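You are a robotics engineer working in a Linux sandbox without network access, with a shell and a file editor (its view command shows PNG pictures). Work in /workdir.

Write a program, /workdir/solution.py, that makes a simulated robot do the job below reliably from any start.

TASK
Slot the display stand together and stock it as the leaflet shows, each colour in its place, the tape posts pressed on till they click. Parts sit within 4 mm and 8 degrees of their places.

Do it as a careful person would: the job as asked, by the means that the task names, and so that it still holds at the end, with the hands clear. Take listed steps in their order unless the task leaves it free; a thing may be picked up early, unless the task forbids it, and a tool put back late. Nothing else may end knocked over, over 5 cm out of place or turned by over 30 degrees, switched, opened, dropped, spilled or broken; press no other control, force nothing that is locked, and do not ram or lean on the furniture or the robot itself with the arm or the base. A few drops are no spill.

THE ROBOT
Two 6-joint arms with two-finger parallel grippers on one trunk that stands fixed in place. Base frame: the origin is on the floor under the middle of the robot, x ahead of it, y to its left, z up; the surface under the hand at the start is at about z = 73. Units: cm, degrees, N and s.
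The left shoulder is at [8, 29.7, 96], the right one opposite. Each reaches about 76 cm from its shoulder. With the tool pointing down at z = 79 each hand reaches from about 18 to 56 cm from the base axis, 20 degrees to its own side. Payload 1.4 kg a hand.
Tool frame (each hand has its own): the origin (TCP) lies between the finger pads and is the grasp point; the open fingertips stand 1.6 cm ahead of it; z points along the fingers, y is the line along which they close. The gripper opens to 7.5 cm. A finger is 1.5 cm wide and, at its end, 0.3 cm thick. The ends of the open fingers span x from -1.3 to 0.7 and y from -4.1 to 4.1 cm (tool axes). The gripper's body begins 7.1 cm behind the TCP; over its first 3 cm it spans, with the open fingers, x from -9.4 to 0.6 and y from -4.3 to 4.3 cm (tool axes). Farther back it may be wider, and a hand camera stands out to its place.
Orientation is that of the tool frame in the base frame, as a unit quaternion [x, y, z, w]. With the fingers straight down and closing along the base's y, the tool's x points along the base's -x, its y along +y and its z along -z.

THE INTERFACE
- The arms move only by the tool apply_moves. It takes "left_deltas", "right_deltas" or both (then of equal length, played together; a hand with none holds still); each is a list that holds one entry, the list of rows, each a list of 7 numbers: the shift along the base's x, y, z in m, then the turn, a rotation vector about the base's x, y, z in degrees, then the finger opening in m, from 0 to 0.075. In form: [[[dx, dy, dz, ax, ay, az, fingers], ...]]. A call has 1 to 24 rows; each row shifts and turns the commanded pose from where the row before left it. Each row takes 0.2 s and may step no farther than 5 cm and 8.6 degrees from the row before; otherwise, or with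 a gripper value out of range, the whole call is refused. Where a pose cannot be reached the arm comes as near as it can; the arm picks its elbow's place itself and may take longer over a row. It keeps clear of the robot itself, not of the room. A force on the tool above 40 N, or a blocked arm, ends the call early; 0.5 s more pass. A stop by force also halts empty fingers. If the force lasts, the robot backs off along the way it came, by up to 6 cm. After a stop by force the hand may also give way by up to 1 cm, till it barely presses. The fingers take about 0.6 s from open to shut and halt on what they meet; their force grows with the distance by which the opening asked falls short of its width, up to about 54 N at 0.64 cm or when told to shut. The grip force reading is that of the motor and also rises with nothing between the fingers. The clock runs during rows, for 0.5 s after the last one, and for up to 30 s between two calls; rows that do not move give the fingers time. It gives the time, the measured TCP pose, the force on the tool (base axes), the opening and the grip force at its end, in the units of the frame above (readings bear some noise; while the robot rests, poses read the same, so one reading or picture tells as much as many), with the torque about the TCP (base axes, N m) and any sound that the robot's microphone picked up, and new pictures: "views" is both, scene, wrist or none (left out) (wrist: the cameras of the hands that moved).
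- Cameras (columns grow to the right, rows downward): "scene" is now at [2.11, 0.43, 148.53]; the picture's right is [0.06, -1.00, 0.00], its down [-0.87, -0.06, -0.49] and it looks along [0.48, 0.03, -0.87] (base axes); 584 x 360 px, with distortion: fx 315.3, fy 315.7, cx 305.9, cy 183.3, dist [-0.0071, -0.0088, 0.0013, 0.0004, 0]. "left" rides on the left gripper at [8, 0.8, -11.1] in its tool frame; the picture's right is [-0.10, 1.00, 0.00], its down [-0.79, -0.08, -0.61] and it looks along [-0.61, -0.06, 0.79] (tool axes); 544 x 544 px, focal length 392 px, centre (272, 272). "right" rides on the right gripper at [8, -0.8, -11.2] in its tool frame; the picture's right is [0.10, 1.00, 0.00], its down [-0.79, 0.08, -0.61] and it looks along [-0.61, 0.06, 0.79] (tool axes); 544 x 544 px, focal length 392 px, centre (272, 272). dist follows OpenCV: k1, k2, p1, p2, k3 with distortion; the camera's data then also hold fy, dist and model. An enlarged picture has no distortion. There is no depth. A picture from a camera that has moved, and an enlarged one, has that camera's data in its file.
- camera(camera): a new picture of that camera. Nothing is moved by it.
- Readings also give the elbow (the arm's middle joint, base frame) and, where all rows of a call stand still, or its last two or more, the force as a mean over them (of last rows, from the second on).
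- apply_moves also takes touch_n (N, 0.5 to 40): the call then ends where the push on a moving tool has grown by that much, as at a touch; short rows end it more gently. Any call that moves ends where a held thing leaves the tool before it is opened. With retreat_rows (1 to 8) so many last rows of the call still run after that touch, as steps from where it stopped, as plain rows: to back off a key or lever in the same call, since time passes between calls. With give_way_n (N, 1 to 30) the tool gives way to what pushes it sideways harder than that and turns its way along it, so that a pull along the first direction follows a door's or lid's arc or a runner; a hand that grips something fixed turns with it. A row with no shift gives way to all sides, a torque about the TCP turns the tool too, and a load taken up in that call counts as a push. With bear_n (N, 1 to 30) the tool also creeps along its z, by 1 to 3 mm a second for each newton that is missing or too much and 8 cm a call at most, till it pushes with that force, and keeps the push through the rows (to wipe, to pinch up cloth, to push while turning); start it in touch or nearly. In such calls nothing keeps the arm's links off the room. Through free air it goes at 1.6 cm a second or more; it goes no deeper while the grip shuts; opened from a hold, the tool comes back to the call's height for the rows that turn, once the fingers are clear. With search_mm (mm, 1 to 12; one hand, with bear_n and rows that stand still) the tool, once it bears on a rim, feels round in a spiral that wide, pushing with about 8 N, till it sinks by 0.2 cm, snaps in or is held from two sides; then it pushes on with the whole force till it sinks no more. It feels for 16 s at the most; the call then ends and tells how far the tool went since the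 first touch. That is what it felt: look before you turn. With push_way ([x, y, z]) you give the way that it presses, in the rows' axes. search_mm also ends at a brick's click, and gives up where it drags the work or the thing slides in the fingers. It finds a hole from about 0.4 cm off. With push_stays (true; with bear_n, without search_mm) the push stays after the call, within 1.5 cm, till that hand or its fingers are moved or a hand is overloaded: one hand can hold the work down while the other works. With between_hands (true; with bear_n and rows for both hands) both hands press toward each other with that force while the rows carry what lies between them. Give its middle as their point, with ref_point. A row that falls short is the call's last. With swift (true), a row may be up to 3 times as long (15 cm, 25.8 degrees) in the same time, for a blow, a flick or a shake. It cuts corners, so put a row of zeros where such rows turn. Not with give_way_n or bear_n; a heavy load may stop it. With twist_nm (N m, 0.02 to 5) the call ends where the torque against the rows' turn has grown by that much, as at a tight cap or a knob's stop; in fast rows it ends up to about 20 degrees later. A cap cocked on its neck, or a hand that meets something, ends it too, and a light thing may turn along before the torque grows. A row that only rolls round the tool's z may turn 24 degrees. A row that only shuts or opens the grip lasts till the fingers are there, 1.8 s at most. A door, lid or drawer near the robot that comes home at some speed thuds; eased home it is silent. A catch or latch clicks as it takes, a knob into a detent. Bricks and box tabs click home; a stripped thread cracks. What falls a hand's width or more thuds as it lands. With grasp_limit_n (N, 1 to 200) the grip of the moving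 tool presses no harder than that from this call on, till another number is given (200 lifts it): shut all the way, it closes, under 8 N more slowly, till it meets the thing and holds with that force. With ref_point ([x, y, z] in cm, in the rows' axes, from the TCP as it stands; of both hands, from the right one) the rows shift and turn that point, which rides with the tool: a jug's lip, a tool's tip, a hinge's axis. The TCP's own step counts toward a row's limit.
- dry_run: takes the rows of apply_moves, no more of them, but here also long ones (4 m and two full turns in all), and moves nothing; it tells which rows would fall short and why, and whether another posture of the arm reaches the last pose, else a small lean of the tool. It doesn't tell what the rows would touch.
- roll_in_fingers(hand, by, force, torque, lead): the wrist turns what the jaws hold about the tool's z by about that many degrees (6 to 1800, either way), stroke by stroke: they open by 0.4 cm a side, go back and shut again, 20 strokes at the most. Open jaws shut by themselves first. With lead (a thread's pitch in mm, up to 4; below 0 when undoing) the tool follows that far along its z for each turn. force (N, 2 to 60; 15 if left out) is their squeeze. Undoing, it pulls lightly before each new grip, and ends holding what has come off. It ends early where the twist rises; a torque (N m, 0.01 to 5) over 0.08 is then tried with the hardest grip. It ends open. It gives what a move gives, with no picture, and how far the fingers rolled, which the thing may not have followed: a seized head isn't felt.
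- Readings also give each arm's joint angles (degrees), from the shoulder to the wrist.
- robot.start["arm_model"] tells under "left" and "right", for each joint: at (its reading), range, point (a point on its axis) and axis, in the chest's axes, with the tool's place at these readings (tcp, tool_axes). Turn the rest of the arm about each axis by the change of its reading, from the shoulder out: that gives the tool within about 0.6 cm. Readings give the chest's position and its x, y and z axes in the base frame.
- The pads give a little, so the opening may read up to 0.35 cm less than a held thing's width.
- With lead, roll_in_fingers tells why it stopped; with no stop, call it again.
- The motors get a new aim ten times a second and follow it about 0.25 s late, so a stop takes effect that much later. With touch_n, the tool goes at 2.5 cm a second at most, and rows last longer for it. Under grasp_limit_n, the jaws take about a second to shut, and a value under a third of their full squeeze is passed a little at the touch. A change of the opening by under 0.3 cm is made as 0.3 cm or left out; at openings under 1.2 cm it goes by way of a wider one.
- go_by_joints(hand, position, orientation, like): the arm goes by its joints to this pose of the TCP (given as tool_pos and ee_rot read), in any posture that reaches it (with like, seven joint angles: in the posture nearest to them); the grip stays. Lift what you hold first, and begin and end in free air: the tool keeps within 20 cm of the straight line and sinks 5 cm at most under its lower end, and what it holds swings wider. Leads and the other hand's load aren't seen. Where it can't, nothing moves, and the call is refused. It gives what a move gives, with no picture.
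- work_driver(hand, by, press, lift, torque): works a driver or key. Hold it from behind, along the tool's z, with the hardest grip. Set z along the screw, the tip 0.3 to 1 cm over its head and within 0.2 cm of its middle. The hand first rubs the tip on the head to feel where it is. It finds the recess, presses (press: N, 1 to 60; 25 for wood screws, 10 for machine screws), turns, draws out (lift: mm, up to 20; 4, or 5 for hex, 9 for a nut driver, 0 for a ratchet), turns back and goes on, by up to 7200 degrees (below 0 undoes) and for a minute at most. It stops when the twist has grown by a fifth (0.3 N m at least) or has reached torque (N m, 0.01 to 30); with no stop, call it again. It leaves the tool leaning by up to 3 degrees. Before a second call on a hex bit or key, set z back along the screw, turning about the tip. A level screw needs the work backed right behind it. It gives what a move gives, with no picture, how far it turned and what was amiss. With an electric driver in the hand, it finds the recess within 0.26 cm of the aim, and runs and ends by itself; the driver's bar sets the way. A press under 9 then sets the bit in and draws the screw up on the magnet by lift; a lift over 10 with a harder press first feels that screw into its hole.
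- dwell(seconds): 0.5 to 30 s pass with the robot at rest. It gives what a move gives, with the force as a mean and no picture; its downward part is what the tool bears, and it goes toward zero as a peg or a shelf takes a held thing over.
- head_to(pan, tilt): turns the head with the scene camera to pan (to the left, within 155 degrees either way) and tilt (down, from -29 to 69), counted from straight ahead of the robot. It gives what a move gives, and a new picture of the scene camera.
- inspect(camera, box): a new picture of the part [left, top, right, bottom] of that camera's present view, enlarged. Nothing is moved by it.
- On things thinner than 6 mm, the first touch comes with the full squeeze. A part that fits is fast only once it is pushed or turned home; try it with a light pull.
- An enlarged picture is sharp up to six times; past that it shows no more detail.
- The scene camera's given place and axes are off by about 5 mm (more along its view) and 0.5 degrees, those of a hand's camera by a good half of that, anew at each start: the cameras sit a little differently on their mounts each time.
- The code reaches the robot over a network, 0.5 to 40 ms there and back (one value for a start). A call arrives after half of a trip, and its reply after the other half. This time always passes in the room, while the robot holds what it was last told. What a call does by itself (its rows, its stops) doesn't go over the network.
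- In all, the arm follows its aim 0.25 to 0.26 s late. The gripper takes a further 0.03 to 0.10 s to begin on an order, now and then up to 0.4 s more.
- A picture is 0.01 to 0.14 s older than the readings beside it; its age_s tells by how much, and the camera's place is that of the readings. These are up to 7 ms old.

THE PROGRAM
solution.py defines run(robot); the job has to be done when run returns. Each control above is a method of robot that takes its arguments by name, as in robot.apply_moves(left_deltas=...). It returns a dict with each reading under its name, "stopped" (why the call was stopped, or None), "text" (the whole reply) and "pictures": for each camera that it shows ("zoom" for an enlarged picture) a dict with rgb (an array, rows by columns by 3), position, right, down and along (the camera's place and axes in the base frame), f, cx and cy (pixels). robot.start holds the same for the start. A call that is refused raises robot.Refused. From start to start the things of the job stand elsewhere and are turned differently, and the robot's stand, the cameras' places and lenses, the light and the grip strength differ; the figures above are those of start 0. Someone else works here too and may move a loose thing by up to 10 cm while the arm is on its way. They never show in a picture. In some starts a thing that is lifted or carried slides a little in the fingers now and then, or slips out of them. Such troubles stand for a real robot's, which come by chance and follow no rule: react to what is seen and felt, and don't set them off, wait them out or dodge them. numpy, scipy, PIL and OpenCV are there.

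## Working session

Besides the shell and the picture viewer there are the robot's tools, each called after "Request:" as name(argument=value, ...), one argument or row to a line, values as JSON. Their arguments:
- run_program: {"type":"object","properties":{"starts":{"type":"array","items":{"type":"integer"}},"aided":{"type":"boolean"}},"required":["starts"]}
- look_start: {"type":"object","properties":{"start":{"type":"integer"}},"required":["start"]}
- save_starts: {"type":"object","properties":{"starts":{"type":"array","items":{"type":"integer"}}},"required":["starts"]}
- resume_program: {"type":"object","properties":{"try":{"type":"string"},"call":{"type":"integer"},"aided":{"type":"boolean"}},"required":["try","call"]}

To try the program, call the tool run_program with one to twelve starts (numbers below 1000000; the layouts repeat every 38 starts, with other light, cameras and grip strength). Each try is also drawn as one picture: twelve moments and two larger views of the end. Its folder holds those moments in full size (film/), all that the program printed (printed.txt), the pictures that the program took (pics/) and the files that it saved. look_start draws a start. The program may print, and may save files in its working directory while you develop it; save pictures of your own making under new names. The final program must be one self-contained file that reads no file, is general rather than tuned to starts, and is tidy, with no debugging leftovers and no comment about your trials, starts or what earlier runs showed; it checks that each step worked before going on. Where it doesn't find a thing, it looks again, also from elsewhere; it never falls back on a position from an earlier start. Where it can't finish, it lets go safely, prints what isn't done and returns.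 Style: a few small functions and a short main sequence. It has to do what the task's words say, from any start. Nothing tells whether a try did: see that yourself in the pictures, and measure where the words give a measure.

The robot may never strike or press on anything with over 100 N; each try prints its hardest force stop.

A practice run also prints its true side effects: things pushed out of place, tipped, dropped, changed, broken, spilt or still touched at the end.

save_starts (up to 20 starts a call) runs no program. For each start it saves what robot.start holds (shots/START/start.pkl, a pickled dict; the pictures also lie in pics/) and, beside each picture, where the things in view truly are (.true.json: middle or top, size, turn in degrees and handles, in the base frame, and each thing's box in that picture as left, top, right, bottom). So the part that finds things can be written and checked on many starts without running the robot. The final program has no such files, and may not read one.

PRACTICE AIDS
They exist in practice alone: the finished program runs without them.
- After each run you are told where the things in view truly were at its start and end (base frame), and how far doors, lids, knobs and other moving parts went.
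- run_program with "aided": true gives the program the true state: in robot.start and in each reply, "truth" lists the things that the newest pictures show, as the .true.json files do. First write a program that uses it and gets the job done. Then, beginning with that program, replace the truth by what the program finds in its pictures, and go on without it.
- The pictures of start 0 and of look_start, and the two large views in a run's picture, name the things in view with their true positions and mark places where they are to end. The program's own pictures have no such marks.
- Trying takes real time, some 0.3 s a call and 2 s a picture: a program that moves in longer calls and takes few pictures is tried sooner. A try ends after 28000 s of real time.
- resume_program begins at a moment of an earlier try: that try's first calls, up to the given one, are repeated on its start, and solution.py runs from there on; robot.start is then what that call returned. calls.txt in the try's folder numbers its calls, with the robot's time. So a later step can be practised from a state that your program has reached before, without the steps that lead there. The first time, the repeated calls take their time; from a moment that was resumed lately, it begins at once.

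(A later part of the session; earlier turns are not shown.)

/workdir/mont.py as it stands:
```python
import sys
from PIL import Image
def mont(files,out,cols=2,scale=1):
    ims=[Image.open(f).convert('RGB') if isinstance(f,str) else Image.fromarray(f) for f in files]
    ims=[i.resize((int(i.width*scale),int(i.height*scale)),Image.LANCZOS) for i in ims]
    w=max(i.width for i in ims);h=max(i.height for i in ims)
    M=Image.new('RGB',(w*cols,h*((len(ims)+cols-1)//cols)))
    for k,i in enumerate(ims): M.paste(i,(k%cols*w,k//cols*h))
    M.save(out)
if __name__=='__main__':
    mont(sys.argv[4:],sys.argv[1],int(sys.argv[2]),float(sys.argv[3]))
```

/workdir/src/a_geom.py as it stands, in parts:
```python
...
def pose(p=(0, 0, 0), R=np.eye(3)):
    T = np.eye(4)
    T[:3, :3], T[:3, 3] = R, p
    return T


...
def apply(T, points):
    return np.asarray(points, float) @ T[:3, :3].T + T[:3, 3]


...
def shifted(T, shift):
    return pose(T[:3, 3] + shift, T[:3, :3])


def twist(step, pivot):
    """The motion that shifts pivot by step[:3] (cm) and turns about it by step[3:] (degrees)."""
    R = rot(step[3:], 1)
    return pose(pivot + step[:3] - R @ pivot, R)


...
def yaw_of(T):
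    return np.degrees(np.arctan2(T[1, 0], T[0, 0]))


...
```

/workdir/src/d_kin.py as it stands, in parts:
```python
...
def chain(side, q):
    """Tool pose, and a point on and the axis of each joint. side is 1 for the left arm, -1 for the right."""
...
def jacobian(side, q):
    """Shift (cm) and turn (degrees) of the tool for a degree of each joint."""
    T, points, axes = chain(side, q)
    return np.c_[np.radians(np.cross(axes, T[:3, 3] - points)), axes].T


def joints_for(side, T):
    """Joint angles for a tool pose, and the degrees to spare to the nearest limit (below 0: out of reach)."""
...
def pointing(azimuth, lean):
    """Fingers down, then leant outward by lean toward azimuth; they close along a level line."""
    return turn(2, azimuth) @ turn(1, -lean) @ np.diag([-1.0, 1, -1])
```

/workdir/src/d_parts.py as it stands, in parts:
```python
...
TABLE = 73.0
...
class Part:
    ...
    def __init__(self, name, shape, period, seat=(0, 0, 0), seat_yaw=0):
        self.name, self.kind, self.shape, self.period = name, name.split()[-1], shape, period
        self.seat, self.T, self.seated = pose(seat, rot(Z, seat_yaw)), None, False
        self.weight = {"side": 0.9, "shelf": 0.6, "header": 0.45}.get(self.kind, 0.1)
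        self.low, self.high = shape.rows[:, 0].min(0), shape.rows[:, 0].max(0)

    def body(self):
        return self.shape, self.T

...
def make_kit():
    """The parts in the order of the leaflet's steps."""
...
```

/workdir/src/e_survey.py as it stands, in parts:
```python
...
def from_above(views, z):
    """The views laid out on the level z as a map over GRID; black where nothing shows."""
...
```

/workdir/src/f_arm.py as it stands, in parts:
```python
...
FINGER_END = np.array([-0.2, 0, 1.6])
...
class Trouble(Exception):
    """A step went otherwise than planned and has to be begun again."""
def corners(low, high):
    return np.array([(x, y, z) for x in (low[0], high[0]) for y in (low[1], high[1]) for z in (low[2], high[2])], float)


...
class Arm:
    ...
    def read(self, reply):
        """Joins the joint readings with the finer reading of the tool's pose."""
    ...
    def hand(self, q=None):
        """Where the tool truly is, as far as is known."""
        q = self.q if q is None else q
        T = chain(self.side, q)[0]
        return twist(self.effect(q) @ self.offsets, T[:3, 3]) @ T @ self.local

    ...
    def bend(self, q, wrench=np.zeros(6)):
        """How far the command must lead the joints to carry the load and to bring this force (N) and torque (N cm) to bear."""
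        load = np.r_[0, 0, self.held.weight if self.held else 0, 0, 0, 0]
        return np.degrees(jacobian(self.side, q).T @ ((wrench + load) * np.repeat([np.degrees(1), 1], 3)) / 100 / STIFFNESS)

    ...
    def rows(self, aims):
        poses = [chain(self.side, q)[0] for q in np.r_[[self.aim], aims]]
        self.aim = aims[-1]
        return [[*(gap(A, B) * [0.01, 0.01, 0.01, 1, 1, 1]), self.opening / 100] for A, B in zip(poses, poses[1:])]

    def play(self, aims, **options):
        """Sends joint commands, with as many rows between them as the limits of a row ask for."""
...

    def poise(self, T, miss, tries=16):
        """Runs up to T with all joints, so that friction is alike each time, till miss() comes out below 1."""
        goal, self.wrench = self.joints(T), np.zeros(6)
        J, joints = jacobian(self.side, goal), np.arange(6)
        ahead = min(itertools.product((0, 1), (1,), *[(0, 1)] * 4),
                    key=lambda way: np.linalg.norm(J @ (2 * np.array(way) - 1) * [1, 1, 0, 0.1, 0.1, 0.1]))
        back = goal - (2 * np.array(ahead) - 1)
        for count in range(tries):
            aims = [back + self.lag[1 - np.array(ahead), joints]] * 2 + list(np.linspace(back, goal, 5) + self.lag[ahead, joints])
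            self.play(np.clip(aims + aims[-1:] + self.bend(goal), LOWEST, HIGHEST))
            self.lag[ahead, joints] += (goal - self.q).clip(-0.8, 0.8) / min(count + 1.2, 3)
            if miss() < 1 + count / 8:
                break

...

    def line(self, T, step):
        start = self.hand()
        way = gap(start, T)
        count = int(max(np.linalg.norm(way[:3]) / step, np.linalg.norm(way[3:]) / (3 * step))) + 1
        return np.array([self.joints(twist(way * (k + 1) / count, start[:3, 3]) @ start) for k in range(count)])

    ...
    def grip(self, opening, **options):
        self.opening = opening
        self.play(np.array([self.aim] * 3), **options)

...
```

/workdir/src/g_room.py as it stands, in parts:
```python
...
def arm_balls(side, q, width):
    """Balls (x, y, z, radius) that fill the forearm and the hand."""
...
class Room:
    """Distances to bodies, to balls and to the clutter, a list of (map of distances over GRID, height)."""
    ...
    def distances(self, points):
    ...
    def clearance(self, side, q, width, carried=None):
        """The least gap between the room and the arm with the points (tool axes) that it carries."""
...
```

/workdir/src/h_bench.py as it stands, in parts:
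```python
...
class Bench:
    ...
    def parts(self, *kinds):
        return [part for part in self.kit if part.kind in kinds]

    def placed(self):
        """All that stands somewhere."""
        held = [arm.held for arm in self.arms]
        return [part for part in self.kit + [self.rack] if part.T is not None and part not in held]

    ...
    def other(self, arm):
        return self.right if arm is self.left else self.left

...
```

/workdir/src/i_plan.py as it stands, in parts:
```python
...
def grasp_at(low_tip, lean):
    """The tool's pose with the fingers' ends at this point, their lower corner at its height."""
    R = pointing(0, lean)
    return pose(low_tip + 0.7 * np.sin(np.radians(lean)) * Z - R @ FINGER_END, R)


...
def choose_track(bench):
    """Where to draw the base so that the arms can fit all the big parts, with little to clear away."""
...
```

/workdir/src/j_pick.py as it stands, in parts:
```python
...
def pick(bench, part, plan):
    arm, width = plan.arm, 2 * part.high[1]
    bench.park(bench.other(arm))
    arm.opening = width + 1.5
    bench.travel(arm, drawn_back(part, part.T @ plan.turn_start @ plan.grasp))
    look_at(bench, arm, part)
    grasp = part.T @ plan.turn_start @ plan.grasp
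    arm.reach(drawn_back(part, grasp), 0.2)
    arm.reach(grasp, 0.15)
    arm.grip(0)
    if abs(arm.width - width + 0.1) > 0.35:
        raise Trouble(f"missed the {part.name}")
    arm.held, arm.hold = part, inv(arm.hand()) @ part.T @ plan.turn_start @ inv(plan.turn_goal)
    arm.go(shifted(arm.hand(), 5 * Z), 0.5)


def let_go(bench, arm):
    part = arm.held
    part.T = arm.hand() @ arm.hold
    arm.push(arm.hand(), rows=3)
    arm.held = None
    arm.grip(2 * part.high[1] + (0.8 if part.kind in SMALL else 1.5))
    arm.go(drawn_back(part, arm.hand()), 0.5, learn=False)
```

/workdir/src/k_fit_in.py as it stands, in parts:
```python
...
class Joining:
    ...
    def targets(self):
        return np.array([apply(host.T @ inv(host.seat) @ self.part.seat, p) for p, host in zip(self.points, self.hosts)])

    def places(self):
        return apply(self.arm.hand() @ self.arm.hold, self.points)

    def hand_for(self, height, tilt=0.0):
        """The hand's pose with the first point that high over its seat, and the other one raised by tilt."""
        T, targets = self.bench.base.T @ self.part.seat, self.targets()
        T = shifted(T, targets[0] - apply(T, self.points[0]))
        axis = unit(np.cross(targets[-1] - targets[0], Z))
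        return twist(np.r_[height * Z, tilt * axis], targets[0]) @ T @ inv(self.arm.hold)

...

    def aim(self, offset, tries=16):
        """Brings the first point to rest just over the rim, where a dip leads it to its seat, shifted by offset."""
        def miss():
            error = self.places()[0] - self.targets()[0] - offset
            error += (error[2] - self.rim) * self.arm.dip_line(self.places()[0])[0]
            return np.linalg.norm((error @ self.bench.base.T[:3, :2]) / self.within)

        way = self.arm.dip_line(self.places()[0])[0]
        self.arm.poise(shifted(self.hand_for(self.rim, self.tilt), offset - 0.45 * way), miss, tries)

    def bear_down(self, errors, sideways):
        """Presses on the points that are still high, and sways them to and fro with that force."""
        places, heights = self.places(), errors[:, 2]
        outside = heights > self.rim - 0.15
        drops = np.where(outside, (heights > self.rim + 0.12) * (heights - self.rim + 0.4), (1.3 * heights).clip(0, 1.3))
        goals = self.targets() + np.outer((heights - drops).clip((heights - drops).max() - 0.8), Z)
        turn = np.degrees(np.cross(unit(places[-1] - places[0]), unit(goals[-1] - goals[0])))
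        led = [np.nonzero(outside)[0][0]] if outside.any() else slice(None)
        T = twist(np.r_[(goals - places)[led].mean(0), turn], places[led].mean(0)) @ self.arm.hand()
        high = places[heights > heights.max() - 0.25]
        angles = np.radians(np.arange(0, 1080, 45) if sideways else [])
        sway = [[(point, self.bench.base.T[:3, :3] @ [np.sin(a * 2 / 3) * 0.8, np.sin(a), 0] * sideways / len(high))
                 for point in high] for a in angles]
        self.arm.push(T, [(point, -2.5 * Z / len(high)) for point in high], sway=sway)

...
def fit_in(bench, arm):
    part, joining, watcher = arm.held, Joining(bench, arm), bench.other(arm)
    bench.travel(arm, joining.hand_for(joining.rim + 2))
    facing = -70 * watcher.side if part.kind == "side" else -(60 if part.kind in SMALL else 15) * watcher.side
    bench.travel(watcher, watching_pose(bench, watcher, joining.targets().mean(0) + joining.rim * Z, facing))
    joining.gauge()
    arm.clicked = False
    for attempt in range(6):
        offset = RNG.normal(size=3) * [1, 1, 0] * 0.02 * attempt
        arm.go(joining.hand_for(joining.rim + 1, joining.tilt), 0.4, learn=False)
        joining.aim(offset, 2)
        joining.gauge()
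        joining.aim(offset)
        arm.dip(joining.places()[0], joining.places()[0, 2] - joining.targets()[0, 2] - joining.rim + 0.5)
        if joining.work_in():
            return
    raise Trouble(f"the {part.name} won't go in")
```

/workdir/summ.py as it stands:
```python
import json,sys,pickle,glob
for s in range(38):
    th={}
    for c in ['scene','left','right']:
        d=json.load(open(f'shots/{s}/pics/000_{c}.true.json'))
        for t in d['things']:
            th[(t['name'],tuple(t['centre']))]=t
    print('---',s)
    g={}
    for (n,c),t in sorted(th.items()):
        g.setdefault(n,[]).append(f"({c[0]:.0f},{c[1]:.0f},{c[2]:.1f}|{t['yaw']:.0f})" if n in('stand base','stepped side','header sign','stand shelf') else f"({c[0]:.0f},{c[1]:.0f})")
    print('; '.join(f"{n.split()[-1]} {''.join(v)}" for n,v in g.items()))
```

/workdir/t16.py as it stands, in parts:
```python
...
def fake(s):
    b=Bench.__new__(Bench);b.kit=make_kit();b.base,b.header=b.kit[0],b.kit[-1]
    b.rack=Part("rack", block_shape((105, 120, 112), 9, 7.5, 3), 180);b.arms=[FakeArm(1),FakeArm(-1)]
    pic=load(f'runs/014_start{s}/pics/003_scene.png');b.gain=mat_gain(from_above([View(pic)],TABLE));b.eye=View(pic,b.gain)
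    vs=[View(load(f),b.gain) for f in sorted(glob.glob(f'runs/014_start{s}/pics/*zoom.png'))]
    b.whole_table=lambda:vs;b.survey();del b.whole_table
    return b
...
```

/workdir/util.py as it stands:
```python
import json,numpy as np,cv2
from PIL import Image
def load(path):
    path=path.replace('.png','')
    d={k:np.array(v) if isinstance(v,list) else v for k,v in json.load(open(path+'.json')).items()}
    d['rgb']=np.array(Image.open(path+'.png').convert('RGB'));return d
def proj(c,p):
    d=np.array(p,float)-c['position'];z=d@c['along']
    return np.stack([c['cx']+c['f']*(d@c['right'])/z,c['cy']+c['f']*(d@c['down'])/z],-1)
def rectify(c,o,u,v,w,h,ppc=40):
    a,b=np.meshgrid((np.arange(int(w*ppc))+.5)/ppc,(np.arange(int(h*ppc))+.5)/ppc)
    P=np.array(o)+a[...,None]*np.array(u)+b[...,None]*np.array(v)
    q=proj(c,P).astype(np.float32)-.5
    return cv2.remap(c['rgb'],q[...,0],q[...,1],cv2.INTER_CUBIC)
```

View /workdir/runs/036_start22/film.png

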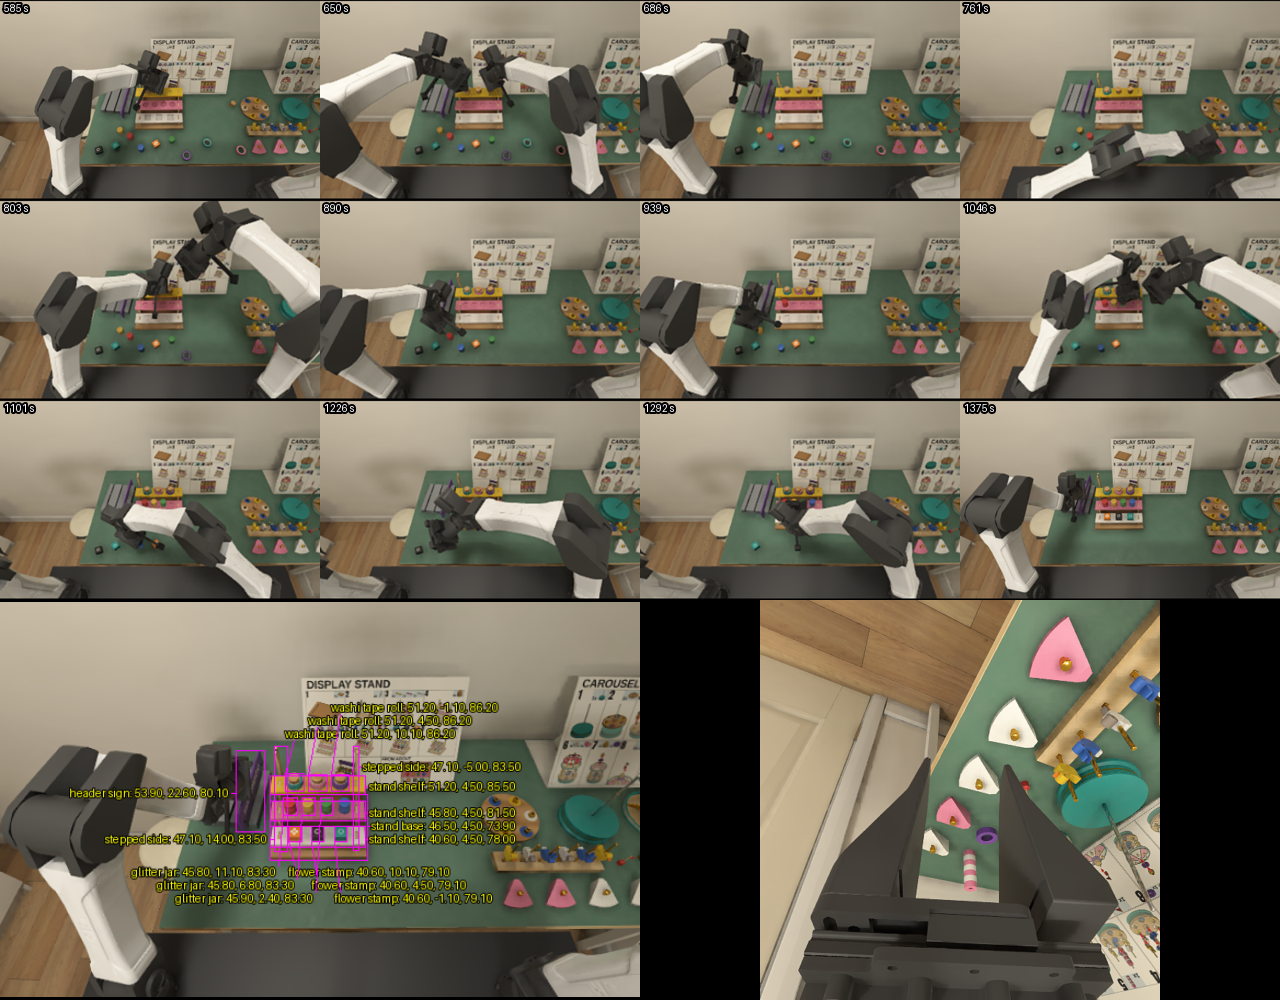

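```bash
cd /workdir
cat t16.py; cat dev.py | head -60; python3 summ.py | cut -c1-150 | head -45
```

```text
exec(open('dev.py').read())
class FakeArm:
    def __init__(s,side): s.side=side;s.held=None;s.name='left' if side>0 else 'right'
def fake(s):
    b=Bench.__new__(Bench);b.kit=make_kit();b.base,b.header=b.kit[0],b.kit[-1]
    b.rack=Part("rack", block_shape((105, 120, 112), 9, 7.5, 3), 180);b.arms=[FakeArm(1),FakeArm(-1)]
    pic=load(f'runs/014_start{s}/pics/003_scene.png');b.gain=mat_gain(from_above([View(pic)],TABLE));b.eye=View(pic,b.gain)
    vs=[View(load(f),b.gain) for f in sorted(glob.glob(f'runs/014_start{s}/pics/*zoom.png'))]
    b.whole_table=lambda:vs;b.survey();del b.whole_table
    return b
def lean(p): return round(np.degrees(np.arccos(-p.grasp[2,2])))
if __name__=='__main__':
  for s in map(int,sys.argv[1:]):
    b=fake(s);t=time.time();tr=choose_track(b);S=tr[-1]
    print(s,'base',b.base.T[:2,3],'->',S[:2,3],round(yaw_of(S)),'len',len(tr),f'{time.time()-t:.0f}s')
    ps=sorted(b.parts('post'),key=lambda p:-p.T[1,3]);Ts=[p.T for p in ps]
    for p,T in zip(b.parts('post'),Ts): p.T=T
    o=[]
    for p in b.parts(*SMALL):
        if (len(tr)>1 and in_the_way(p,tr)) or plan_ahead(b,p,p.T,S).worth<0.05:
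            try:
                pl,spot=plan_aside(b,p,tr);o.append(f'{p.name} {p.T[:2,3].round(0)}->{spot[:2,3]} {pl.worth:.2f}');p.T=spot
            except Trouble as e: o.append(f'{p.name} FAIL')
    print('  ','; '.join(o),f'{time.time()-t:.0f}s')
    print('  ',' '.join(f'{p.name[:2]}{p.kind[:2]}:{pl.worth:.2f}{pl.arm.name[0]}{lean(pl)}' for p in b.kit[1:] for pl in [plan_ahead(b,p,p.T,S)]))
import json,glob,pickle,time,sys
from PIL import Image
for f in sorted(glob.glob('/workdir/src/*.py')): exec(compile(open(f).read(),f,'exec'))
np.set_printoptions(precision=2,suppress=True,linewidth=190)
sys.path.insert(0,'/workdir')
from util import load
from mont import mont
def draw(view,bodies,others=(),scale=1):
    im=cv2.resize(view.rgb.clip(0,255).astype(np.uint8),None,fx=scale,fy=scale,interpolation=cv2.INTER_CUBIC)
    rows=visible_edges(view,bodies,others)
    if len(rows):
        w,o=edge_search(view,rows,3)
        ok=(w*(abs(o)<1.3)).max(1)>.25
        for p,k in zip((view.pixels(rows[:,:3])+.5)*scale-.5,ok):
            cv2.circle(im,tuple(np.rint(p*8).astype(int)),8,(0,255,255) if k else (255,0,0),-1,cv2.LINE_AA,3)
    cs,_=cv2.findContours(cv2.resize(view.free,None,fx=scale,fy=scale),cv2.RETR_LIST,cv2.CHAIN_APPROX_SIMPLE)
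    cv2.drawContours(im,cs,-1,(0,0,255),1)
    return im
def rect(view,o,u,v,w,h,ppc=40,grid=True):
    a,b=np.meshgrid(np.arange(int(w*ppc))/ppc,np.arange(int(h*ppc))/ppc)
    im=view.sample(view.rgb,view.pixels(np.array(o)+a[...,None]*np.array(u)+b[...,None]*np.array(v))).clip(0,255).astype(np.uint8)
    if grid:
        for i in range(0,im.shape[1],ppc): im[::6,i]=255 if i//ppc%5==0 else 0
        for i in range(0,im.shape[0],ppc): im[i,::6]=255 if i//ppc%5==0 else 0
    return im
def mkview(d):
    v=View.__new__(View);v.__dict__.update(d);v.rgb=v.rgb.astype(np.float32);v.smooth=cv2.GaussianBlur(v.rgb,(0,0),.8);return v
def refine(make,p0,sets,sd=.15,others=None):
    """parametric shape fit: sets = [(views,T)]"""
    names=list(p0);p=np.array([p0[k] for k in names],float);p00=p.copy();Ts=[T for _,T in sets];n=len(p)
    for it in range(8):
        sh=make(**dict(zip(names,p)));A=[];B=[];W=[]
        ds=[make(**dict(zip(names,p+1e-4*np.eye(n)[k]))) for k in range(n)]
        for i,((vs,_),T) in enumerate(zip(sets,Ts)):
            for v in vs:
                eye=apply(inv(T),v.T[:3,3]);r0=sh.seen_from(eye)
                rows=visible_edges(v,[(sh,T)],others[i] if others else ())
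                if len(rows)<3: continue
                idx=np.linalg.norm(apply(inv(T),rows[:,:3])[:,None]-r0[:,:3],axis=2).argmin(1)
                reach=int(v.f/392*(4,3,2,2,1.5,1,1,1)[it])+2
                w,o=edge_search(v,rows,reach);s=Play(T[:3,3],np.eye(6)).slope(rows[:,:3],edge_normals(v,rows)[3]);k=(w*np.exp(-(o/reach)**2)).argmax(1);ar=np.arange(len(k));w,o=w[ar,k],o[ar,k]
                J=np.zeros((len(rows),n+6*len(sets)));J[:,n+6*i:n+6*i+6]=s
                for j,d in enumerate(ds):
                    r1=d.seen_from(eye)
                    if len(r1)==len(r0): J[:,j]=(((r1-r0)[idx,:3]@T[:3,:3].T)*s[:,:3]).sum(1)/1e-4
                A.append(J);B.append(o);W.append(w*(w>.25)/(1+(o/(reach/3))**2))
        A,B,W=map(np.concatenate,(A,B,W));H=A.T@(A*W[:,None])/.7**2+np.diag([1/sd**2]*n+[.1]*6*len(sets))
        x=np.linalg.solve(H,A.T@(W*B)/.7**2-np.r_[(p-p00)/sd**2,np.zeros(6*len(sets))]);p+=x[:n]
        Ts=[twist(x[n+6*i:n+6*i+6],T[:3,3])@T for i,T in enumerate(Ts)]
    print(' '.join(f'{k}={a:.3f}({b:.3f})' for k,a,b in zip(names,p,np.sqrt(np.diag(np.linalg.inv(H))))),'rms',np.sqrt((W*B**2).sum()/W.sum()),len(B))
    return make(**dict(zip(names,p))),Ts
--- 0
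stamp (30,15)(32,36)(37,17); jar (30,23)(31,8)(33,29); sign (56,23,76.4|12); base (52,4,73.9|-90); shelf (49,-19,73.5|0)(50,-12,74.0|0)(51,-29,73.5|0)
--- 1
stamp (40,5)(41,10)(49,11); jar (36,13)(41,-8)(46,16); sign (66,13,76.4|5); base (56,-5,73.9|-90); shelf (50,-41,73.5|4)(55,-32,73.5|0)(56,-22,74.0|0)
--- 2
stamp (36,-8)(42,-6)(42,29); jar (35,19)(41,12)(42,22); sign (57,15,76.4|-4); base (56,-5,73.9|-92); shelf (56,-40,73.5|6)(56,-23,74.0|-1)(56,-31,73.5
--- 3
stamp (36,29)(44,25)(46,32); jar (31,23)(37,23)(48,38); sign (63,28,76.4|17); base (52,10,73.9|-90); shelf (48,-7,74.0|-1)(50,-16,73.5|1)(51,-24,73.5|
--- 4
stamp (29,12)(35,30)(38,38); jar (31,5)(31,40)(37,18); sign (51,28,76.4|0); base (52,10,73.9|-90); shelf (50,-8,74.0|7)(51,-24,73.5|0)(51,-16,73.5|0);
--- 5
stamp (46,-19)(47,-1)(49,5); jar (39,16)(40,5)(40,-7); sign (61,11,76.4|-1); base (62,-10,73.9|-90); shelf (60,-46,73.5|2)(61,-29,74.0|-2)(61,-36,73.5
--- 6
stamp (35,20)(37,38)(42,16); jar (35,11)(37,31)(42,7); sign (56,28,76.4|3); base (56,10,73.9|-90); shelf (53,-23,73.5|2)(56,-16,73.5|0)(56,-8,74.0|0);
--- 7
stamp (41,-6)(45,23)(46,10); jar (39,23)(40,9)(40,-26); sign (61,13,76.4|-2); base (62,-6,73.9|-90); shelf (60,-31,73.5|2)(61,-22,74.0|4)(61,-39,73.5|
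--- 8
stamp (22,14)(26,20)(29,37); jar (28,4)(31,31)(37,32); sign (54,28,76.4|1); base (46,11,73.9|-89); shelf (44,-27,73.5|-8)(45,-18,73.5|-5)(45,-6,74.0|3
--- 9
stamp (40,16)(41,8)(44,31); jar (36,6)(39,21)(40,-14); sign (64,20,76.4|4); base (56,2,73.9|-91); shelf (56,-35,73.5|-3)(56,-26,73.5|0)(56,-18,74.0|0)
--- 10
stamp (42,18)(43,12)(50,22); jar (42,-10)(44,25)(47,34); sign (66,25,76.4|-5); base (61,4,73.9|-88); shelf (58,-30,73.5|-11)(61,-21,73.5|2)(61,-13,74.
--- 11
stamp (29,13)(34,4)(39,26); jar (30,-11)(34,-2)(39,17); sign (56,15,76.4|-6); base (52,-6,73.9|-90); shelf (51,-41,73.5|-7)(51,-31,73.5|0)(51,-23,74.0
--- 12
stamp (35,-19)(38,11)(42,20); jar (34,22)(35,-12)(40,29); sign (57,12,76.4|-10); base (56,-6,73.9|-87); shelf (53,-38,73.5|-2)(56,-31,73.5|0)(56,-23,7
--- 13
stamp (34,13)(34,19)(38,25); jar (29,19)(29,-7)(34,31); sign (53,22,76.4|12); base (50,4,73.9|-91); shelf (50,-13,74.0|-1)(51,-30,73.5|6)(51,-21,73.5|
--- 14
stamp (48,21)(51,13)(55,21); jar (37,20)(39,-4)(41,26); sign (68,15,76.4|-1); base (60,-4,73.9|-84); shelf (58,-43,73.5|6)(60,-23,74.0|3)(61,-32,73.5|
--- 15
stamp (30,16)(37,29)(37,10); jar (30,29)(32,37)(38,4); sign (54,23,76.4|7); base (52,4,73.9|-90); shelf (51,-30,73.5|-3)(51,-21,73.5|0)(51,-13,74.0|0)
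--- 16
stamp (46,-17)(46,13)(50,6); jar (40,8)(40,-4)(43,20); sign (65,10,76.4|-5); base (61,-11,73.9|-92); shelf (61,-29,74.0|0)(61,-44,73.5|0)(61,-36,73.5|
--- 17
stamp (41,25)(46,24)(49,31); jar (33,3)(34,28)(40,18); sign (61,18,76.4|-11); base (56,-1,73.9|-93); shelf (56,-34,73.5|0)(56,-26,73.5|0)(56,-18,74.0|
--- 18
stamp (37,36)(37,13)(43,10); jar (41,22)(42,36)(43,3); sign (57,25,76.4|-3); base (56,4,73.9|-90); shelf (56,-29,73.5|0)(56,-21,73.5|0)(56,-13,74.0|0)
--- 19
stamp (25,3)(30,19)(32,4); jar (24,10)(28,-11)(34,30); sign (48,20,76.4|5); base (46,-0,73.9|-90); shelf (46,-34,73.5|0)(46,-26,73.5|0)(46,-18,74.0|0)
--- 20
stamp (42,16)(45,28)(47,4); jar (39,9)(41,31)(42,4); sign (66,19,76.4|12); base (62,-0,73.9|-90); shelf (60,-18,74.0|3)(61,-27,73.5|1)(61,-34,73.5|0);
--- 21
stamp (24,31)(26,21)(31,37); jar (23,39)(37,19)(59,12); sign (44,26,76.4|3); base (44,3,73.9|-89); shelf (44,-20,73.5|-1)(46,-29,73.5|0)(46,-13,74.0|0
--- 22
```

```bash
cd /workdir && sed -i 's/block_shape((105, 120, 112), 9, 7.5, 3)/block_shape((105, 120, 112), 9, 7.5, 0, 3)/; s/b.whole_table=lambda:vs;b.survey();del b.whole_table/b.whole_table=lambda:vs;b.ok=b.survey();del b.whole_table;b.vs=vs/' t16.py && cat > t26.py <<'E'
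exec(open('t16.py').read().split("if __name__")[0])
def topmap(b,S=None,moves=(),z=TABLE):
    im=from_above(b.vs,z).clip(0,255).astype(np.uint8)[::-1,::-1];im=cv2.resize(im,None,fx=1.35,fy=1.35)
    px=lambda p:tuple(int(v) for v in ((np.array(GRID.shape[:2])-1-(np.array(p)[:2]-GRID[0,0])/CELL)*1.35)[::-1])
    im[cv2.resize(b.clutter[0][0][::-1,::-1],im.shape[1::-1])<.1]//=2
    for p in b.placed():
        if p.kind in SMALL: cv2.circle(im,px(p.T[:3,3]),int(p.high[0]*5.4),(255,255,255),1)
        else: cv2.polylines(im,[np.array([px(q) for q in apply(p.T,corners(p.low,p.high)[[0,2,6,4]])])],True,(255,255,255),1)
    if S is not None: cv2.polylines(im,[np.array([px(q) for q in apply(S,corners(b.base.low,b.base.high)[[0,2,6,4]])])],True,(255,0,0),1)
    for a,c in moves: cv2.arrowedLine(im,px(a),px(c),(255,255,0),1,tipLength=.1)
    for x in range(20,90,10): cv2.putText(im,str(x),px((x,52)),0,.35,(255,255,255))
    for y in range(-60,51,10): cv2.putText(im,str(y),px((13,y)),0,.35,(255,255,255))
    return im
if __name__=='__main__':
  ims=[]
  for s in map(int,sys.argv[1:]):
    b=fake(s);print(s,b.ok,[p.name for p in b.kit if p.T is None]);tr=choose_track(b);ims.append(topmap(b,tr[-1]))
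  Image.fromarray(np.vstack([np.hstack(ims[i:i+2]) for i in range(0,len(ims),2)])).save('pics/a.png')
E
python3 t26.py 5 14 32 37 29 3
```

```text
5 True []
14 True []
32 True []
37 True []
29 True []
3 True []
```

View /workdir/pics/a.png

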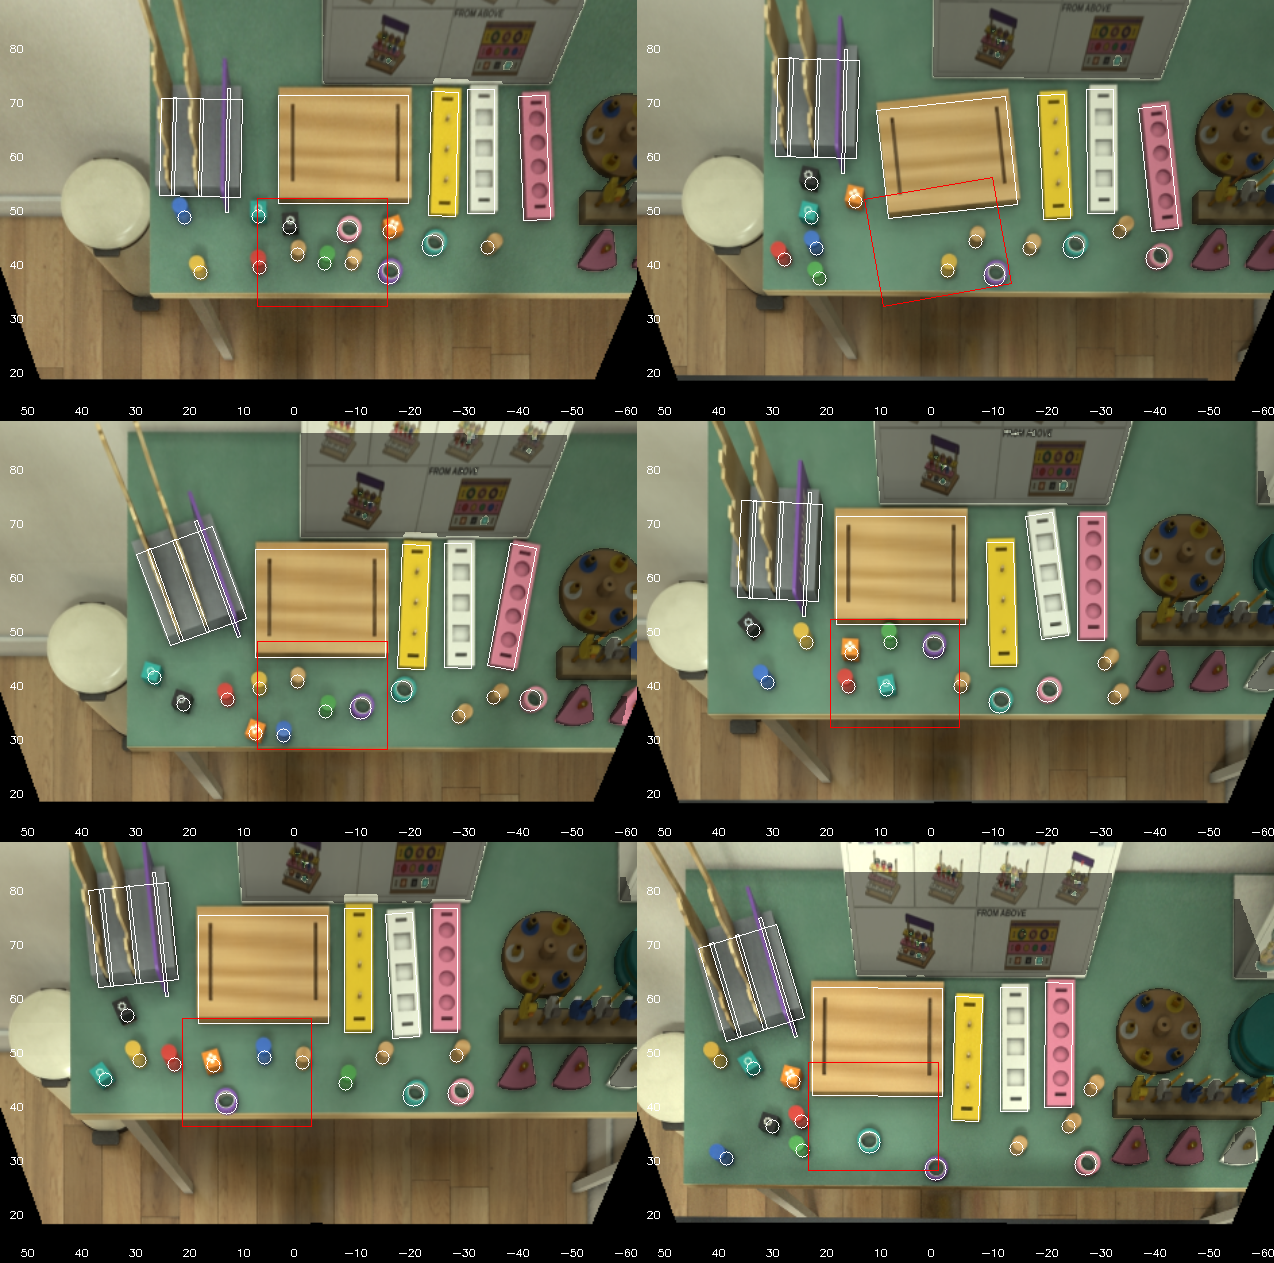

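```bash
cd /workdir && python3 summ.py | grep -o 'base ([^|]*|[^)]*)' | sed 's/base (//; s/,73.9//; s/)//' | tr '\n' ' '; echo; cat > t27.py <<'E'
exec(open('dev.py').read())
kit=make_kit()
def maxx(part,side,y,yaw,leans,tips,need=7):
    best=(0,)
    for lean in leans:
      for tip in tips:
        for tn in (0,180):
          for x in np.arange(70,30,-1.):
            T=pose((x,y,TABLE),rot(Z,yaw))@part.seat@pose(R=rot(Z,tn))@grasp_at(tip,lean)
            if min(joints_for(side,T)[1],joints_for(side,shifted(T,(4.5 if part.kind=='header' else 3)*Z))[1])>need:
                best=max(best,(x,lean,tip[0]));break
    return best
for name,side,leans,tips in(('header',1,(55,),[(0,0,3.1),(-6,0,3.1)]),('header',1,(65,),[(0,0,4.2),(-6,0,4.2)]),('header',1,(75,),[(0,0,4.2),(-6,0,4.2)]),('header',1,(88,),[(-6,0,4.2),(-9,0,4.2)]),('yellow shelf',-1,(30,40,45),[(0,0,.05)]),('white shelf',-1,(30,40,45),[(0,0,.05)]),('yellow shelf',1,(30,40,45),[(0,0,.05)])):
    p=[q for q in kit if q.name==name][0];print(name,side,leans)
    for yaw in(-25,-12,0,12,25): print('  yaw',yaw,*[f'{y}:{maxx(p,side,y,yaw,leans,tips)[0]:.0f}' for y in(-12,-6,0,6,12)],end=' |')
    print()
E
python3 t27.py
```

```text
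52,4|-90 56,-5|-90 56,-5|-92 52,10|-90 52,10|-90 62,-10|-90 56,10|-90 62,-6|-90 46,11|-89 56,2|-91 61,4|-88 52,-6|-90 56,-6|-87 50,4|-91 60,-4|-84 52,4|-90 61,-11|-92 56,-1|-93 56,4|-90 46,-0|-90 62,-0|-90 44,3|-89 46,4|-90 56,-6|-90 55,-5|-89 62,-7|-89 56,-6|-90 45,9|-89 62,-0|-90 66,4|-90 52,-10|-90 56,-0|-90 56,-6|-90 56,-6|-90 62,-0|-90 56,4|-90 62,-5|-90 62,4|-90 
header 1 (55,)
  yaw -25 -12:0 -6:32 0:33 6:0 12:0 |  yaw -12 -12:36 -6:38 0:39 6:39 12:35 |  yaw 0 -12:42 -6:44 0:45 6:45 12:44 |  yaw 12 -12:48 -6:50 0:50 6:50 12:49 |  yaw 25 -12:54 -6:56 0:57 6:57 12:56 |
header 1 (65,)
  yaw -25 -12:31 -6:33 0:32 6:0 12:0 |  yaw -12 -12:38 -6:39 0:40 6:39 12:31 |  yaw 0 -12:45 -6:46 0:46 6:46 12:45 |  yaw 12 -12:51 -6:53 0:53 6:52 12:51 |  yaw 25 -12:58 -6:59 0:60 6:60 12:58 |
header 1 (75,)
  yaw -25 -12:34 -6:35 0:32 6:0 12:0 |  yaw -12 -12:41 -6:42 0:42 6:39 12:0 |  yaw 0 -12:49 -6:49 0:49 6:48 12:46 |  yaw 12 -12:55 -6:56 0:56 6:55 12:54 |  yaw 25 -12:61 -6:63 0:63 6:63 12:62 |
header 1 (88,)
  yaw -25 -12:0 -6:0 0:0 6:0 12:0 |  yaw -12 -12:40 -6:0 0:0 6:0 12:0 |  yaw 0 -12:54 -6:54 0:0 6:0 12:0 |  yaw 12 -12:60 -6:61 0:61 6:0 12:0 |  yaw 25 -12:66 -6:67 0:68 6:68 12:67 |
yellow shelf -1 (30, 40, 45)
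  yaw -25 -12:58 -6:58 0:56 6:54 12:51 |  yaw -12 -12:55 -6:54 0:53 6:51 12:48 |  yaw 0 -12:51 -6:51 0:49 6:47 12:44 |  yaw 12 -12:47 -6:47 0:46 6:43 12:40 |  yaw 25 -12:43 -6:43 0:41 6:39 12:35 |
white shelf -1 (30, 40, 45)
  yaw -25 -12:69 -6:68 0:66 6:63 12:59 |  yaw -12 -12:67 -6:66 0:64 6:62 12:58 |  yaw 0 -12:63 -6:63 0:62 6:59 12:56 |  yaw 12 -12:60 -6:59 0:58 6:56 12:54 |  yaw 25 -12:60 -6:56 0:54 6:52 12:50 |
yellow shelf 1 (30, 40, 45)
  yaw -25 -12:35 -6:39 0:41 6:43 12:43 |  yaw -12 -12:40 -6:43 0:46 6:47 12:47 |  yaw 0 -12:44 -6:47 0:49 6:51 12:51 |  yaw 12 -12:48 -6:51 0:53 6:54 12:55 |  yaw 25 -12:51 -6:54 0:56 6:58 12:58 |
```

```bash
cd /workdir && python3 - <<'E'
s=open('src/f_arm.py').read()
a=s.index('    def poise(');b=s.index('    def line(')
s=s[:a]+'''    def poise(self, T, point, scale, tries=16):
        """Comes to rest just over T, where a dip leads point (tool axes) to its place; scale weighs the miss.

        Each try is a run-up with all joints, so that friction is alike each time.
        """
        target, self.wrench = apply(T, point), np.zeros(6)
        way = self.dip_line(target)[0]
        goal = self.joints(shifted(T, -0.45 * way))
        J, joints = jacobian(self.side, goal), np.arange(6)
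        ahead = min(itertools.product((0, 1), (1,), *[(0, 1)] * 4),
                    key=lambda ways: np.linalg.norm(J @ (2 * np.array(ways) - 1) * [1, 1, 0, 0.1, 0.1, 0.1]))
        back = goal - (2 * np.array(ahead) - 1)
        for count in range(tries):
            aims = [back + self.lag[1 - np.array(ahead), joints]] * 2 + list(np.linspace(back, goal, 5) + self.lag[ahead, joints])
            self.play(np.clip(aims + aims[-1:] + self.bend(goal), LOWEST, HIGHEST))
            self.lag[ahead, joints] += (goal - self.q).clip(-0.8, 0.8) / min(count + 1.2, 3)
            miss = apply(self.hand(), point) - target
            if np.linalg.norm((miss + miss[2] * way) @ scale) < 1 + count / 8:
                break

    def dip_line(self, place):
        """How a place on the hand moves, and how far the shoulder turns, for each cm that the shoulder alone lowers it."""
        _, joints, axes = chain(self.side, self.q)
        way = np.cross(axes[1], place - joints[1])
        return way / -way[2], np.degrees(1 / -way[2])

    def dip(self, T, point, depth):
        """Lowers point (tool axes) to depth under its place at T, with the shoulder alone, which keeps it on a known line."""
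        place = apply(self.hand(), point)
        turn = (place[2] - apply(T, point)[2] + depth) * self.dip_line(place)[1]
        aims = np.tile((self.aim + self.q + self.lag.mean(0) + self.bend(self.q)) / 2, (5, 1))
        aims[:, 1] = self.aim[1] + np.array([0, 1, 2, 3, 3]) / 3 * turn
        self.play(aims.clip(LOWEST, HIGHEST))

'''+s[b:]
open('src/f_arm.py','w').write(s)

s=open('src/k_fit_in.py').read()
a=s.index('    def aim(');b=s.index('    def bear_down(')
s=s[:a]+'''    def aim(self, offset, tries=16):
        """Poises the first point just over the rim of its seat, shifted by offset. Gives the hand's pose there and the point."""
        T, point = shifted(self.hand_for(self.rim, self.tilt), offset), apply(self.arm.hold, self.points[0])
        self.arm.poise(T, point, self.bench.base.T[:3, :2] / self.within, tries)
        return T, point

'''+s[b:]
s=s.replace('''        joining.aim(offset)
        arm.dip(joining.places()[0], joining.places()[0, 2] - joining.targets()[0, 2] - joining.rim + 0.5)
''','''        arm.dip(*joining.aim(offset), 0.5)
''')
open('src/k_fit_in.py','w').write(s)

s=open('src/d_parts.py').read()
s=s.replace('''        self.low, self.high = shape.rows[:, 0].min(0), shape.rows[:, 0].max(0)
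''','''        self.low, self.high = shape.rows[:, 0].min(0), shape.rows[:, 0].max(0)
        self.width = 2.16 if name == "base" else 2 * self.high[1]  # between the fingers; the base is taken beside a slot
''')
open('src/d_parts.py','w').write(s)
s=open('src/j_pick.py').read()
s=s.replace("plan.arm, 2 * part.high[1]","plan.arm, part.width").replace("arm.grip(2 * part.high[1] +","arm.grip(part.width +")
open('src/j_pick.py','w').write(s)
E
cat > src/i_plan.py <<'E'
# ---------------------------------------------------------------- choosing grasps and places

GRIPS = {"base": [(-4.8, 10.92, 0.75), (-4.8, -10.92, 0.75)], "side": [(2.9, 0, 4.6)], "shelf": [(0, 0, 0.05)],
         "header": [(0, 0, 3.6), (-3, 0, 3.6), (-6, 0, 3.6)], "post": [(0, 0, 0.6)], "roll": [(0, 0, 0.25)],
         "jar": [(0, 0, 1.6)], "stamp": [(0, 0, 0.95)]}
SMALL = ("post", "roll", "jar", "stamp")


def grasp_at(low_tip, lean):
    """The tool's pose with the fingers' ends at this point, their lower corner at its height."""
    R = pointing(0, lean)
    return pose(low_tip + 0.7 * np.sin(np.radians(lean)) * Z - R @ FINGER_END, R)


def turns(part):
    return [pose(R=rot(Z, angle)) for angle in range(0, 360, part.period or 15)]


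def ease(arm, T, rise, width, room):
    """1 for a tool pose that is well in reach and clear of the room, below 0 for one that can't be had."""
    q, spare = joints_for(arm.side, T)
    spare = min(spare, joints_for(arm.side, shifted(T, rise * Z))[1]) - 3
    if spare < 0:
        return spare / 25
    return min(1, spare / 25, room.clearance(arm.side, q, width) / 0.9) + spare / 500


class Plan:
    """The best way for one of the arms to take a part from start and to put it at goal."""

    def __init__(self, arms, part, start, goal, room_start, room_goal):
        self.worth, rise = -np.inf, 5 if part.kind == "header" else 3.5
        for arm, tip, lean in itertools.product(arms, GRIPS[part.kind], range(10, 70, 5)):
            grasp, ends = grasp_at(tip, lean), []
            for T, spare, room in ((goal, 0.7, room_goal), (start, 1.5, room_start)):
                if not ends or ends[0][0] > self.worth:
                    ends.append(max(((ease(arm, T @ turn @ grasp, rise, part.width + spare, room), index)
                                     for index, turn in enumerate(turns(part)))))
            cost = lean / (120 if part.kind == "post" else 250) + abs(tip[0]) / 80
            worth = min(ends)[0] + (0.1 * max(ends)[0] - min(cost, 0.7 * min(ends)[0]) - cost / 20) * (min(ends)[0] > 0)
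            if len(ends) == 2 and worth > self.worth:
                self.worth, self.arm, self.grasp = worth, arm, grasp
                self.turn_goal, self.turn_start = (turns(part)[index] for _, index in ends)

    def balls(self, T):
        """The arm as it takes the part at T."""
        return arm_balls(self.arm.side, joints_for(self.arm.side, T @ self.turn_start @ self.grasp)[0], 4)


def plan_ahead(bench, part, start, site):
    """The plan for the part once its turn has come, with the base at site."""
    number = bench.kit.index(part)
    bodies = [(other.shape, site @ other.seat) for other in bench.kit[:number]]
    bodies += [other.body() for other in bench.kit[number + 1:] + [bench.rack]
               if part.kind in SMALL or other.kind not in SMALL]
    room = Room(bodies, bench.clutter)
    return Plan(bench.arms, part, start, site @ part.seat, room, room)


def base_track(start, end, corner):
    """Poses of the base on its way, straight or first toward the robot and then sideways."""
    stops = [start] + [shifted(start, X * (end[0, 3] - start[0, 3]))] * corner + [end]
    return [twist(gap(A, B) * share, A[:3, 3]) @ A for A, B in zip(stops, stops[1:])
            for share in np.linspace(0, 1, int(np.linalg.norm(gap(A, B))) + 2)[1:]]


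def site_worth(bench, site, least=-np.inf):
    """How well the arms can fit the big parts with the base at site; the count stops once it is under least."""
    worth = 0.4
    for part in (bench.header, bench.kit[5], bench.kit[1], bench.kit[2]):
        if worth > least:
            worth = min(worth, plan_ahead(bench, part, part.T, site).worth)
    return worth


def choose_track(bench):
    """Where to draw the base so that the arms can fit all the big parts, with little to clear away."""
    start, rim = bench.base.T, bench.base.shape.rows[:, 0] * [1, 1, 0] + 0.5 * Z
    room, small = bench.room([bench.base] + bench.parts(*SMALL)), np.array([part.T[:3, 3] for part in bench.parts(*SMALL)])
    wanted = min(1.8, room.distances(apply(start, rim)).min() - 0.3)
    edge = GRID[..., 0][bench.mat[:, len(GRID[0]) // 2] > 0].min()
    options = [(0.0, [start])]
    for x, y, yaw, corner in itertools.product(np.arange(36, 50, 1.5), range(-12, 13, 2), (-5, 0, 5, 10), (0, 1)):
        track = base_track(start, pose((x, y, TABLE), rot(Z, yaw)), corner)
        overhang = edge - apply(track[-1], rim)[:, 0].min()
        if overhang < 3.5 and room.distances(np.concatenate([apply(T, rim[::3]) for T in track[::-2]])).min() > wanted:
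            crossed = np.any([(abs(apply(inv(T), small)[:, :2]) < [13.3, 15.3]).all(1) for T in track[::-2]], 0).sum()
            options.append((0.08 + 0.02 * crossed + 0.05 * max(overhang, 0) + abs(yaw) / 300 + 0.01 * corner, track))
    best, chosen = -np.inf, None
    for cost, track in sorted(options, key=lambda option: option[0]):
        worth = site_worth(bench, track[-1], best + cost) - cost
        if worth > best:
            best, chosen = worth, track
    return chosen


def lane(bench, track):
    """The room that the base and the arms take up on the table before the small parts have their turn."""
    balls = [plan_ahead(bench, part, part.T, track[-1]).balls(part.T) for part in bench.parts("side", "shelf") if not part.seated]
    if len(track) > 1:
        balls += map(plan_ahead(bench, bench.base, track[0], track[-1]).balls, track[::-2])
    return Room([(bench.base.shape, T) for T in track[::-2]], [], np.concatenate(balls) if balls else ())


def elbow_room(part, spots, room):
    """The gap that the part would have round it at each of the spots."""
    return np.minimum(room.distances(spots + 0.5 * Z), room.distances(spots + part.high[2] * Z)) - part.high[0]


def plan_aside(bench, part, site, lane):
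    """A plan that brings a small part to a free spot from which it can be fitted later, and that spot."""
    room = bench.room([part])
    inside = (CELL * cv2.distanceTransform(bench.mat, cv2.DIST_L2, 5) > part.high[0] + 1.3) & (abs(GRID[..., 1]) < 48)
    spots = np.insert(GRID[::2, ::2][inside[::2, ::2]], 2, TABLE, axis=1)
    free = np.minimum(elbow_room(part, spots, room), elbow_room(part, spots, lane) - 0.5)
    away = spots - site[:3, 3]
    cost = np.where(free > 1.5, 30 * (2.4 - free).clip(0) - abs(away[:, 1]) + 3 * (away[:, 0] - 2).clip(0), np.inf)
    best = -0.1, None, None
    for _ in range(40):
        if best[0] > 0.2 or cost.min() == np.inf:
            break
        spot = pose(spots[cost.argmin()], site[:3, :3])
        cost[np.linalg.norm(spots - spot[:3, 3], axis=1) < 3] = np.inf
        worth = plan_ahead(bench, part, spot, site).worth
        if worth > best[0]:
            plan = Plan(bench.arms, part, part.T, spot, room, room)
            best = max(best, (min(worth, plan.worth), plan, spot), key=lambda option: option[0])
    if best[1] is None:
        raise Trouble(f"no free spot for the {part.name}")
    return best[1:]


def next_to_clear(bench, site, lane):
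    """A small part that lies in the lane, or where it couldn't be taken later; the one that is easiest to get at."""
    found = [part for part in bench.parts(*SMALL) if elbow_room(part, part.T[None, :3, 3], lane)[0] < 1.6
             or not part.cleared and plan_ahead(bench, part, part.T, site).worth < 0.1]
    return max(found, key=lambda part: elbow_room(part, part.T[None, :3, 3], bench.room([part]))[0], default=None)
E
sed -i 's/self.seat, self.T, self.seated = pose(seat, rot(Z, seat_yaw)), None, False/self.seat, self.T, self.seated, self.cleared = pose(seat, rot(Z, seat_yaw)), None, False, False/' src/d_parts.py
cat > t28.py <<'E'
exec(open('t26.py').read().split("if __name__")[0])
ims=[]
for s in map(int,sys.argv[2:]):
    b=fake(s);t=time.time()
    ps=sorted(b.parts('post'),key=lambda p:-p.T[1,3]);Ts=[p.T for p in ps]
    for p,T in zip(b.parts('post'),Ts): p.T=T
    tr=choose_track(b);S=tr[-1];L=lane(b,tr);pb=plan_ahead(b,b.base,tr[0],S)
    print(s,'base',b.base.T[:2,3],'->',S[:2,3],round(yaw_of(S)),'len',len(tr),f'{time.time()-t:.0f}s drag {pb.worth:.2f}{pb.arm.name[0]}{lean(pb)} y{pb.grasp[1,3]:.0f}')
    o=[];mv=[]
    while p:=next_to_clear(b,S,L):
        try:
            pl,spot=plan_aside(b,p,S,L);o.append(f'{p.name[:2]}{p.kind[:2]} {pl.worth:.2f}');mv.append((p.T[:3,3],spot[:3,3]));p.T=spot;p.cleared=True
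        except Trouble as e: o.append(f'{p.name} FAIL');break
    print('  ','; '.join(o),f'{time.time()-t:.0f}s')
    print('  ',' '.join(f'{p.name[:2]}{p.kind[:2]}:{pl.worth:.2f}{pl.arm.name[0]}{lean(pl)}' for p in b.kit[1:] for pl in [plan_ahead(b,p,p.T,S)]).replace(':0.',':.'))
    ims.append(topmap(b,S,mv)[100:])
Image.fromarray(np.vstack(ims)).save(f'pics/{sys.argv[1]}.png')
E
(python3 t28.py a 5 14 32 > o1.txt 2>&1 & python3 t28.py b 37 29 3 > o2.txt 2>&1; wait); cat o1.txt o2.txt; python3 mont.py pics/c.png 2 1 pics/a.png pics/b.png
```

```text
Traceback (most recent call last):
  File "/workdir/t28.py", line 1, in <module>
    exec(open('t26.py').read().split("if __name__")[0])
    ~~~~^^^^^^^^^^^^^^^^^^^^^^^^^^^^^^^^^^^^^^^^^^^^^^^
  File "<string>", line 1
    exec(open('t16.py').read().split("
                                     ^
SyntaxError: unterminated string literal (detected at line 1)
Traceback (most recent call last):
  File "/workdir/t28.py", line 1, in <module>
    exec(open('t26.py').read().split("if __name__")[0])
    ~~~~^^^^^^^^^^^^^^^^^^^^^^^^^^^^^^^^^^^^^^^^^^^^^^^
  File "<string>", line 1
    exec(open('t16.py').read().split("
                                     ^
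SyntaxError: unterminated string literal (detected at line 1)Traceback (most recent call last):
  File "/workdir/mont.py", line 11, in <module>
    mont(sys.argv[4:],sys.argv[1],int(sys.argv[2]),float(sys.argv[3]))
    ~~~~^^^^^^^^^^^^^^^^^^^^^^^^^^^^^^^^^^^^^^^^^^^^^^^^^^^^^^^^^^^^^^
  File "/workdir/mont.py", line 4, in mont
    ims=[Image.open(f).convert('RGB') if isinstance(f,str) else Image.fromarray(f) for f in files]
         ~~~~~~~~~~^^^
    fp = builtins.open(filename, "rb")
FileNotFoundError: [Errno 2] No such file or directory: 'pics/b.png'
```

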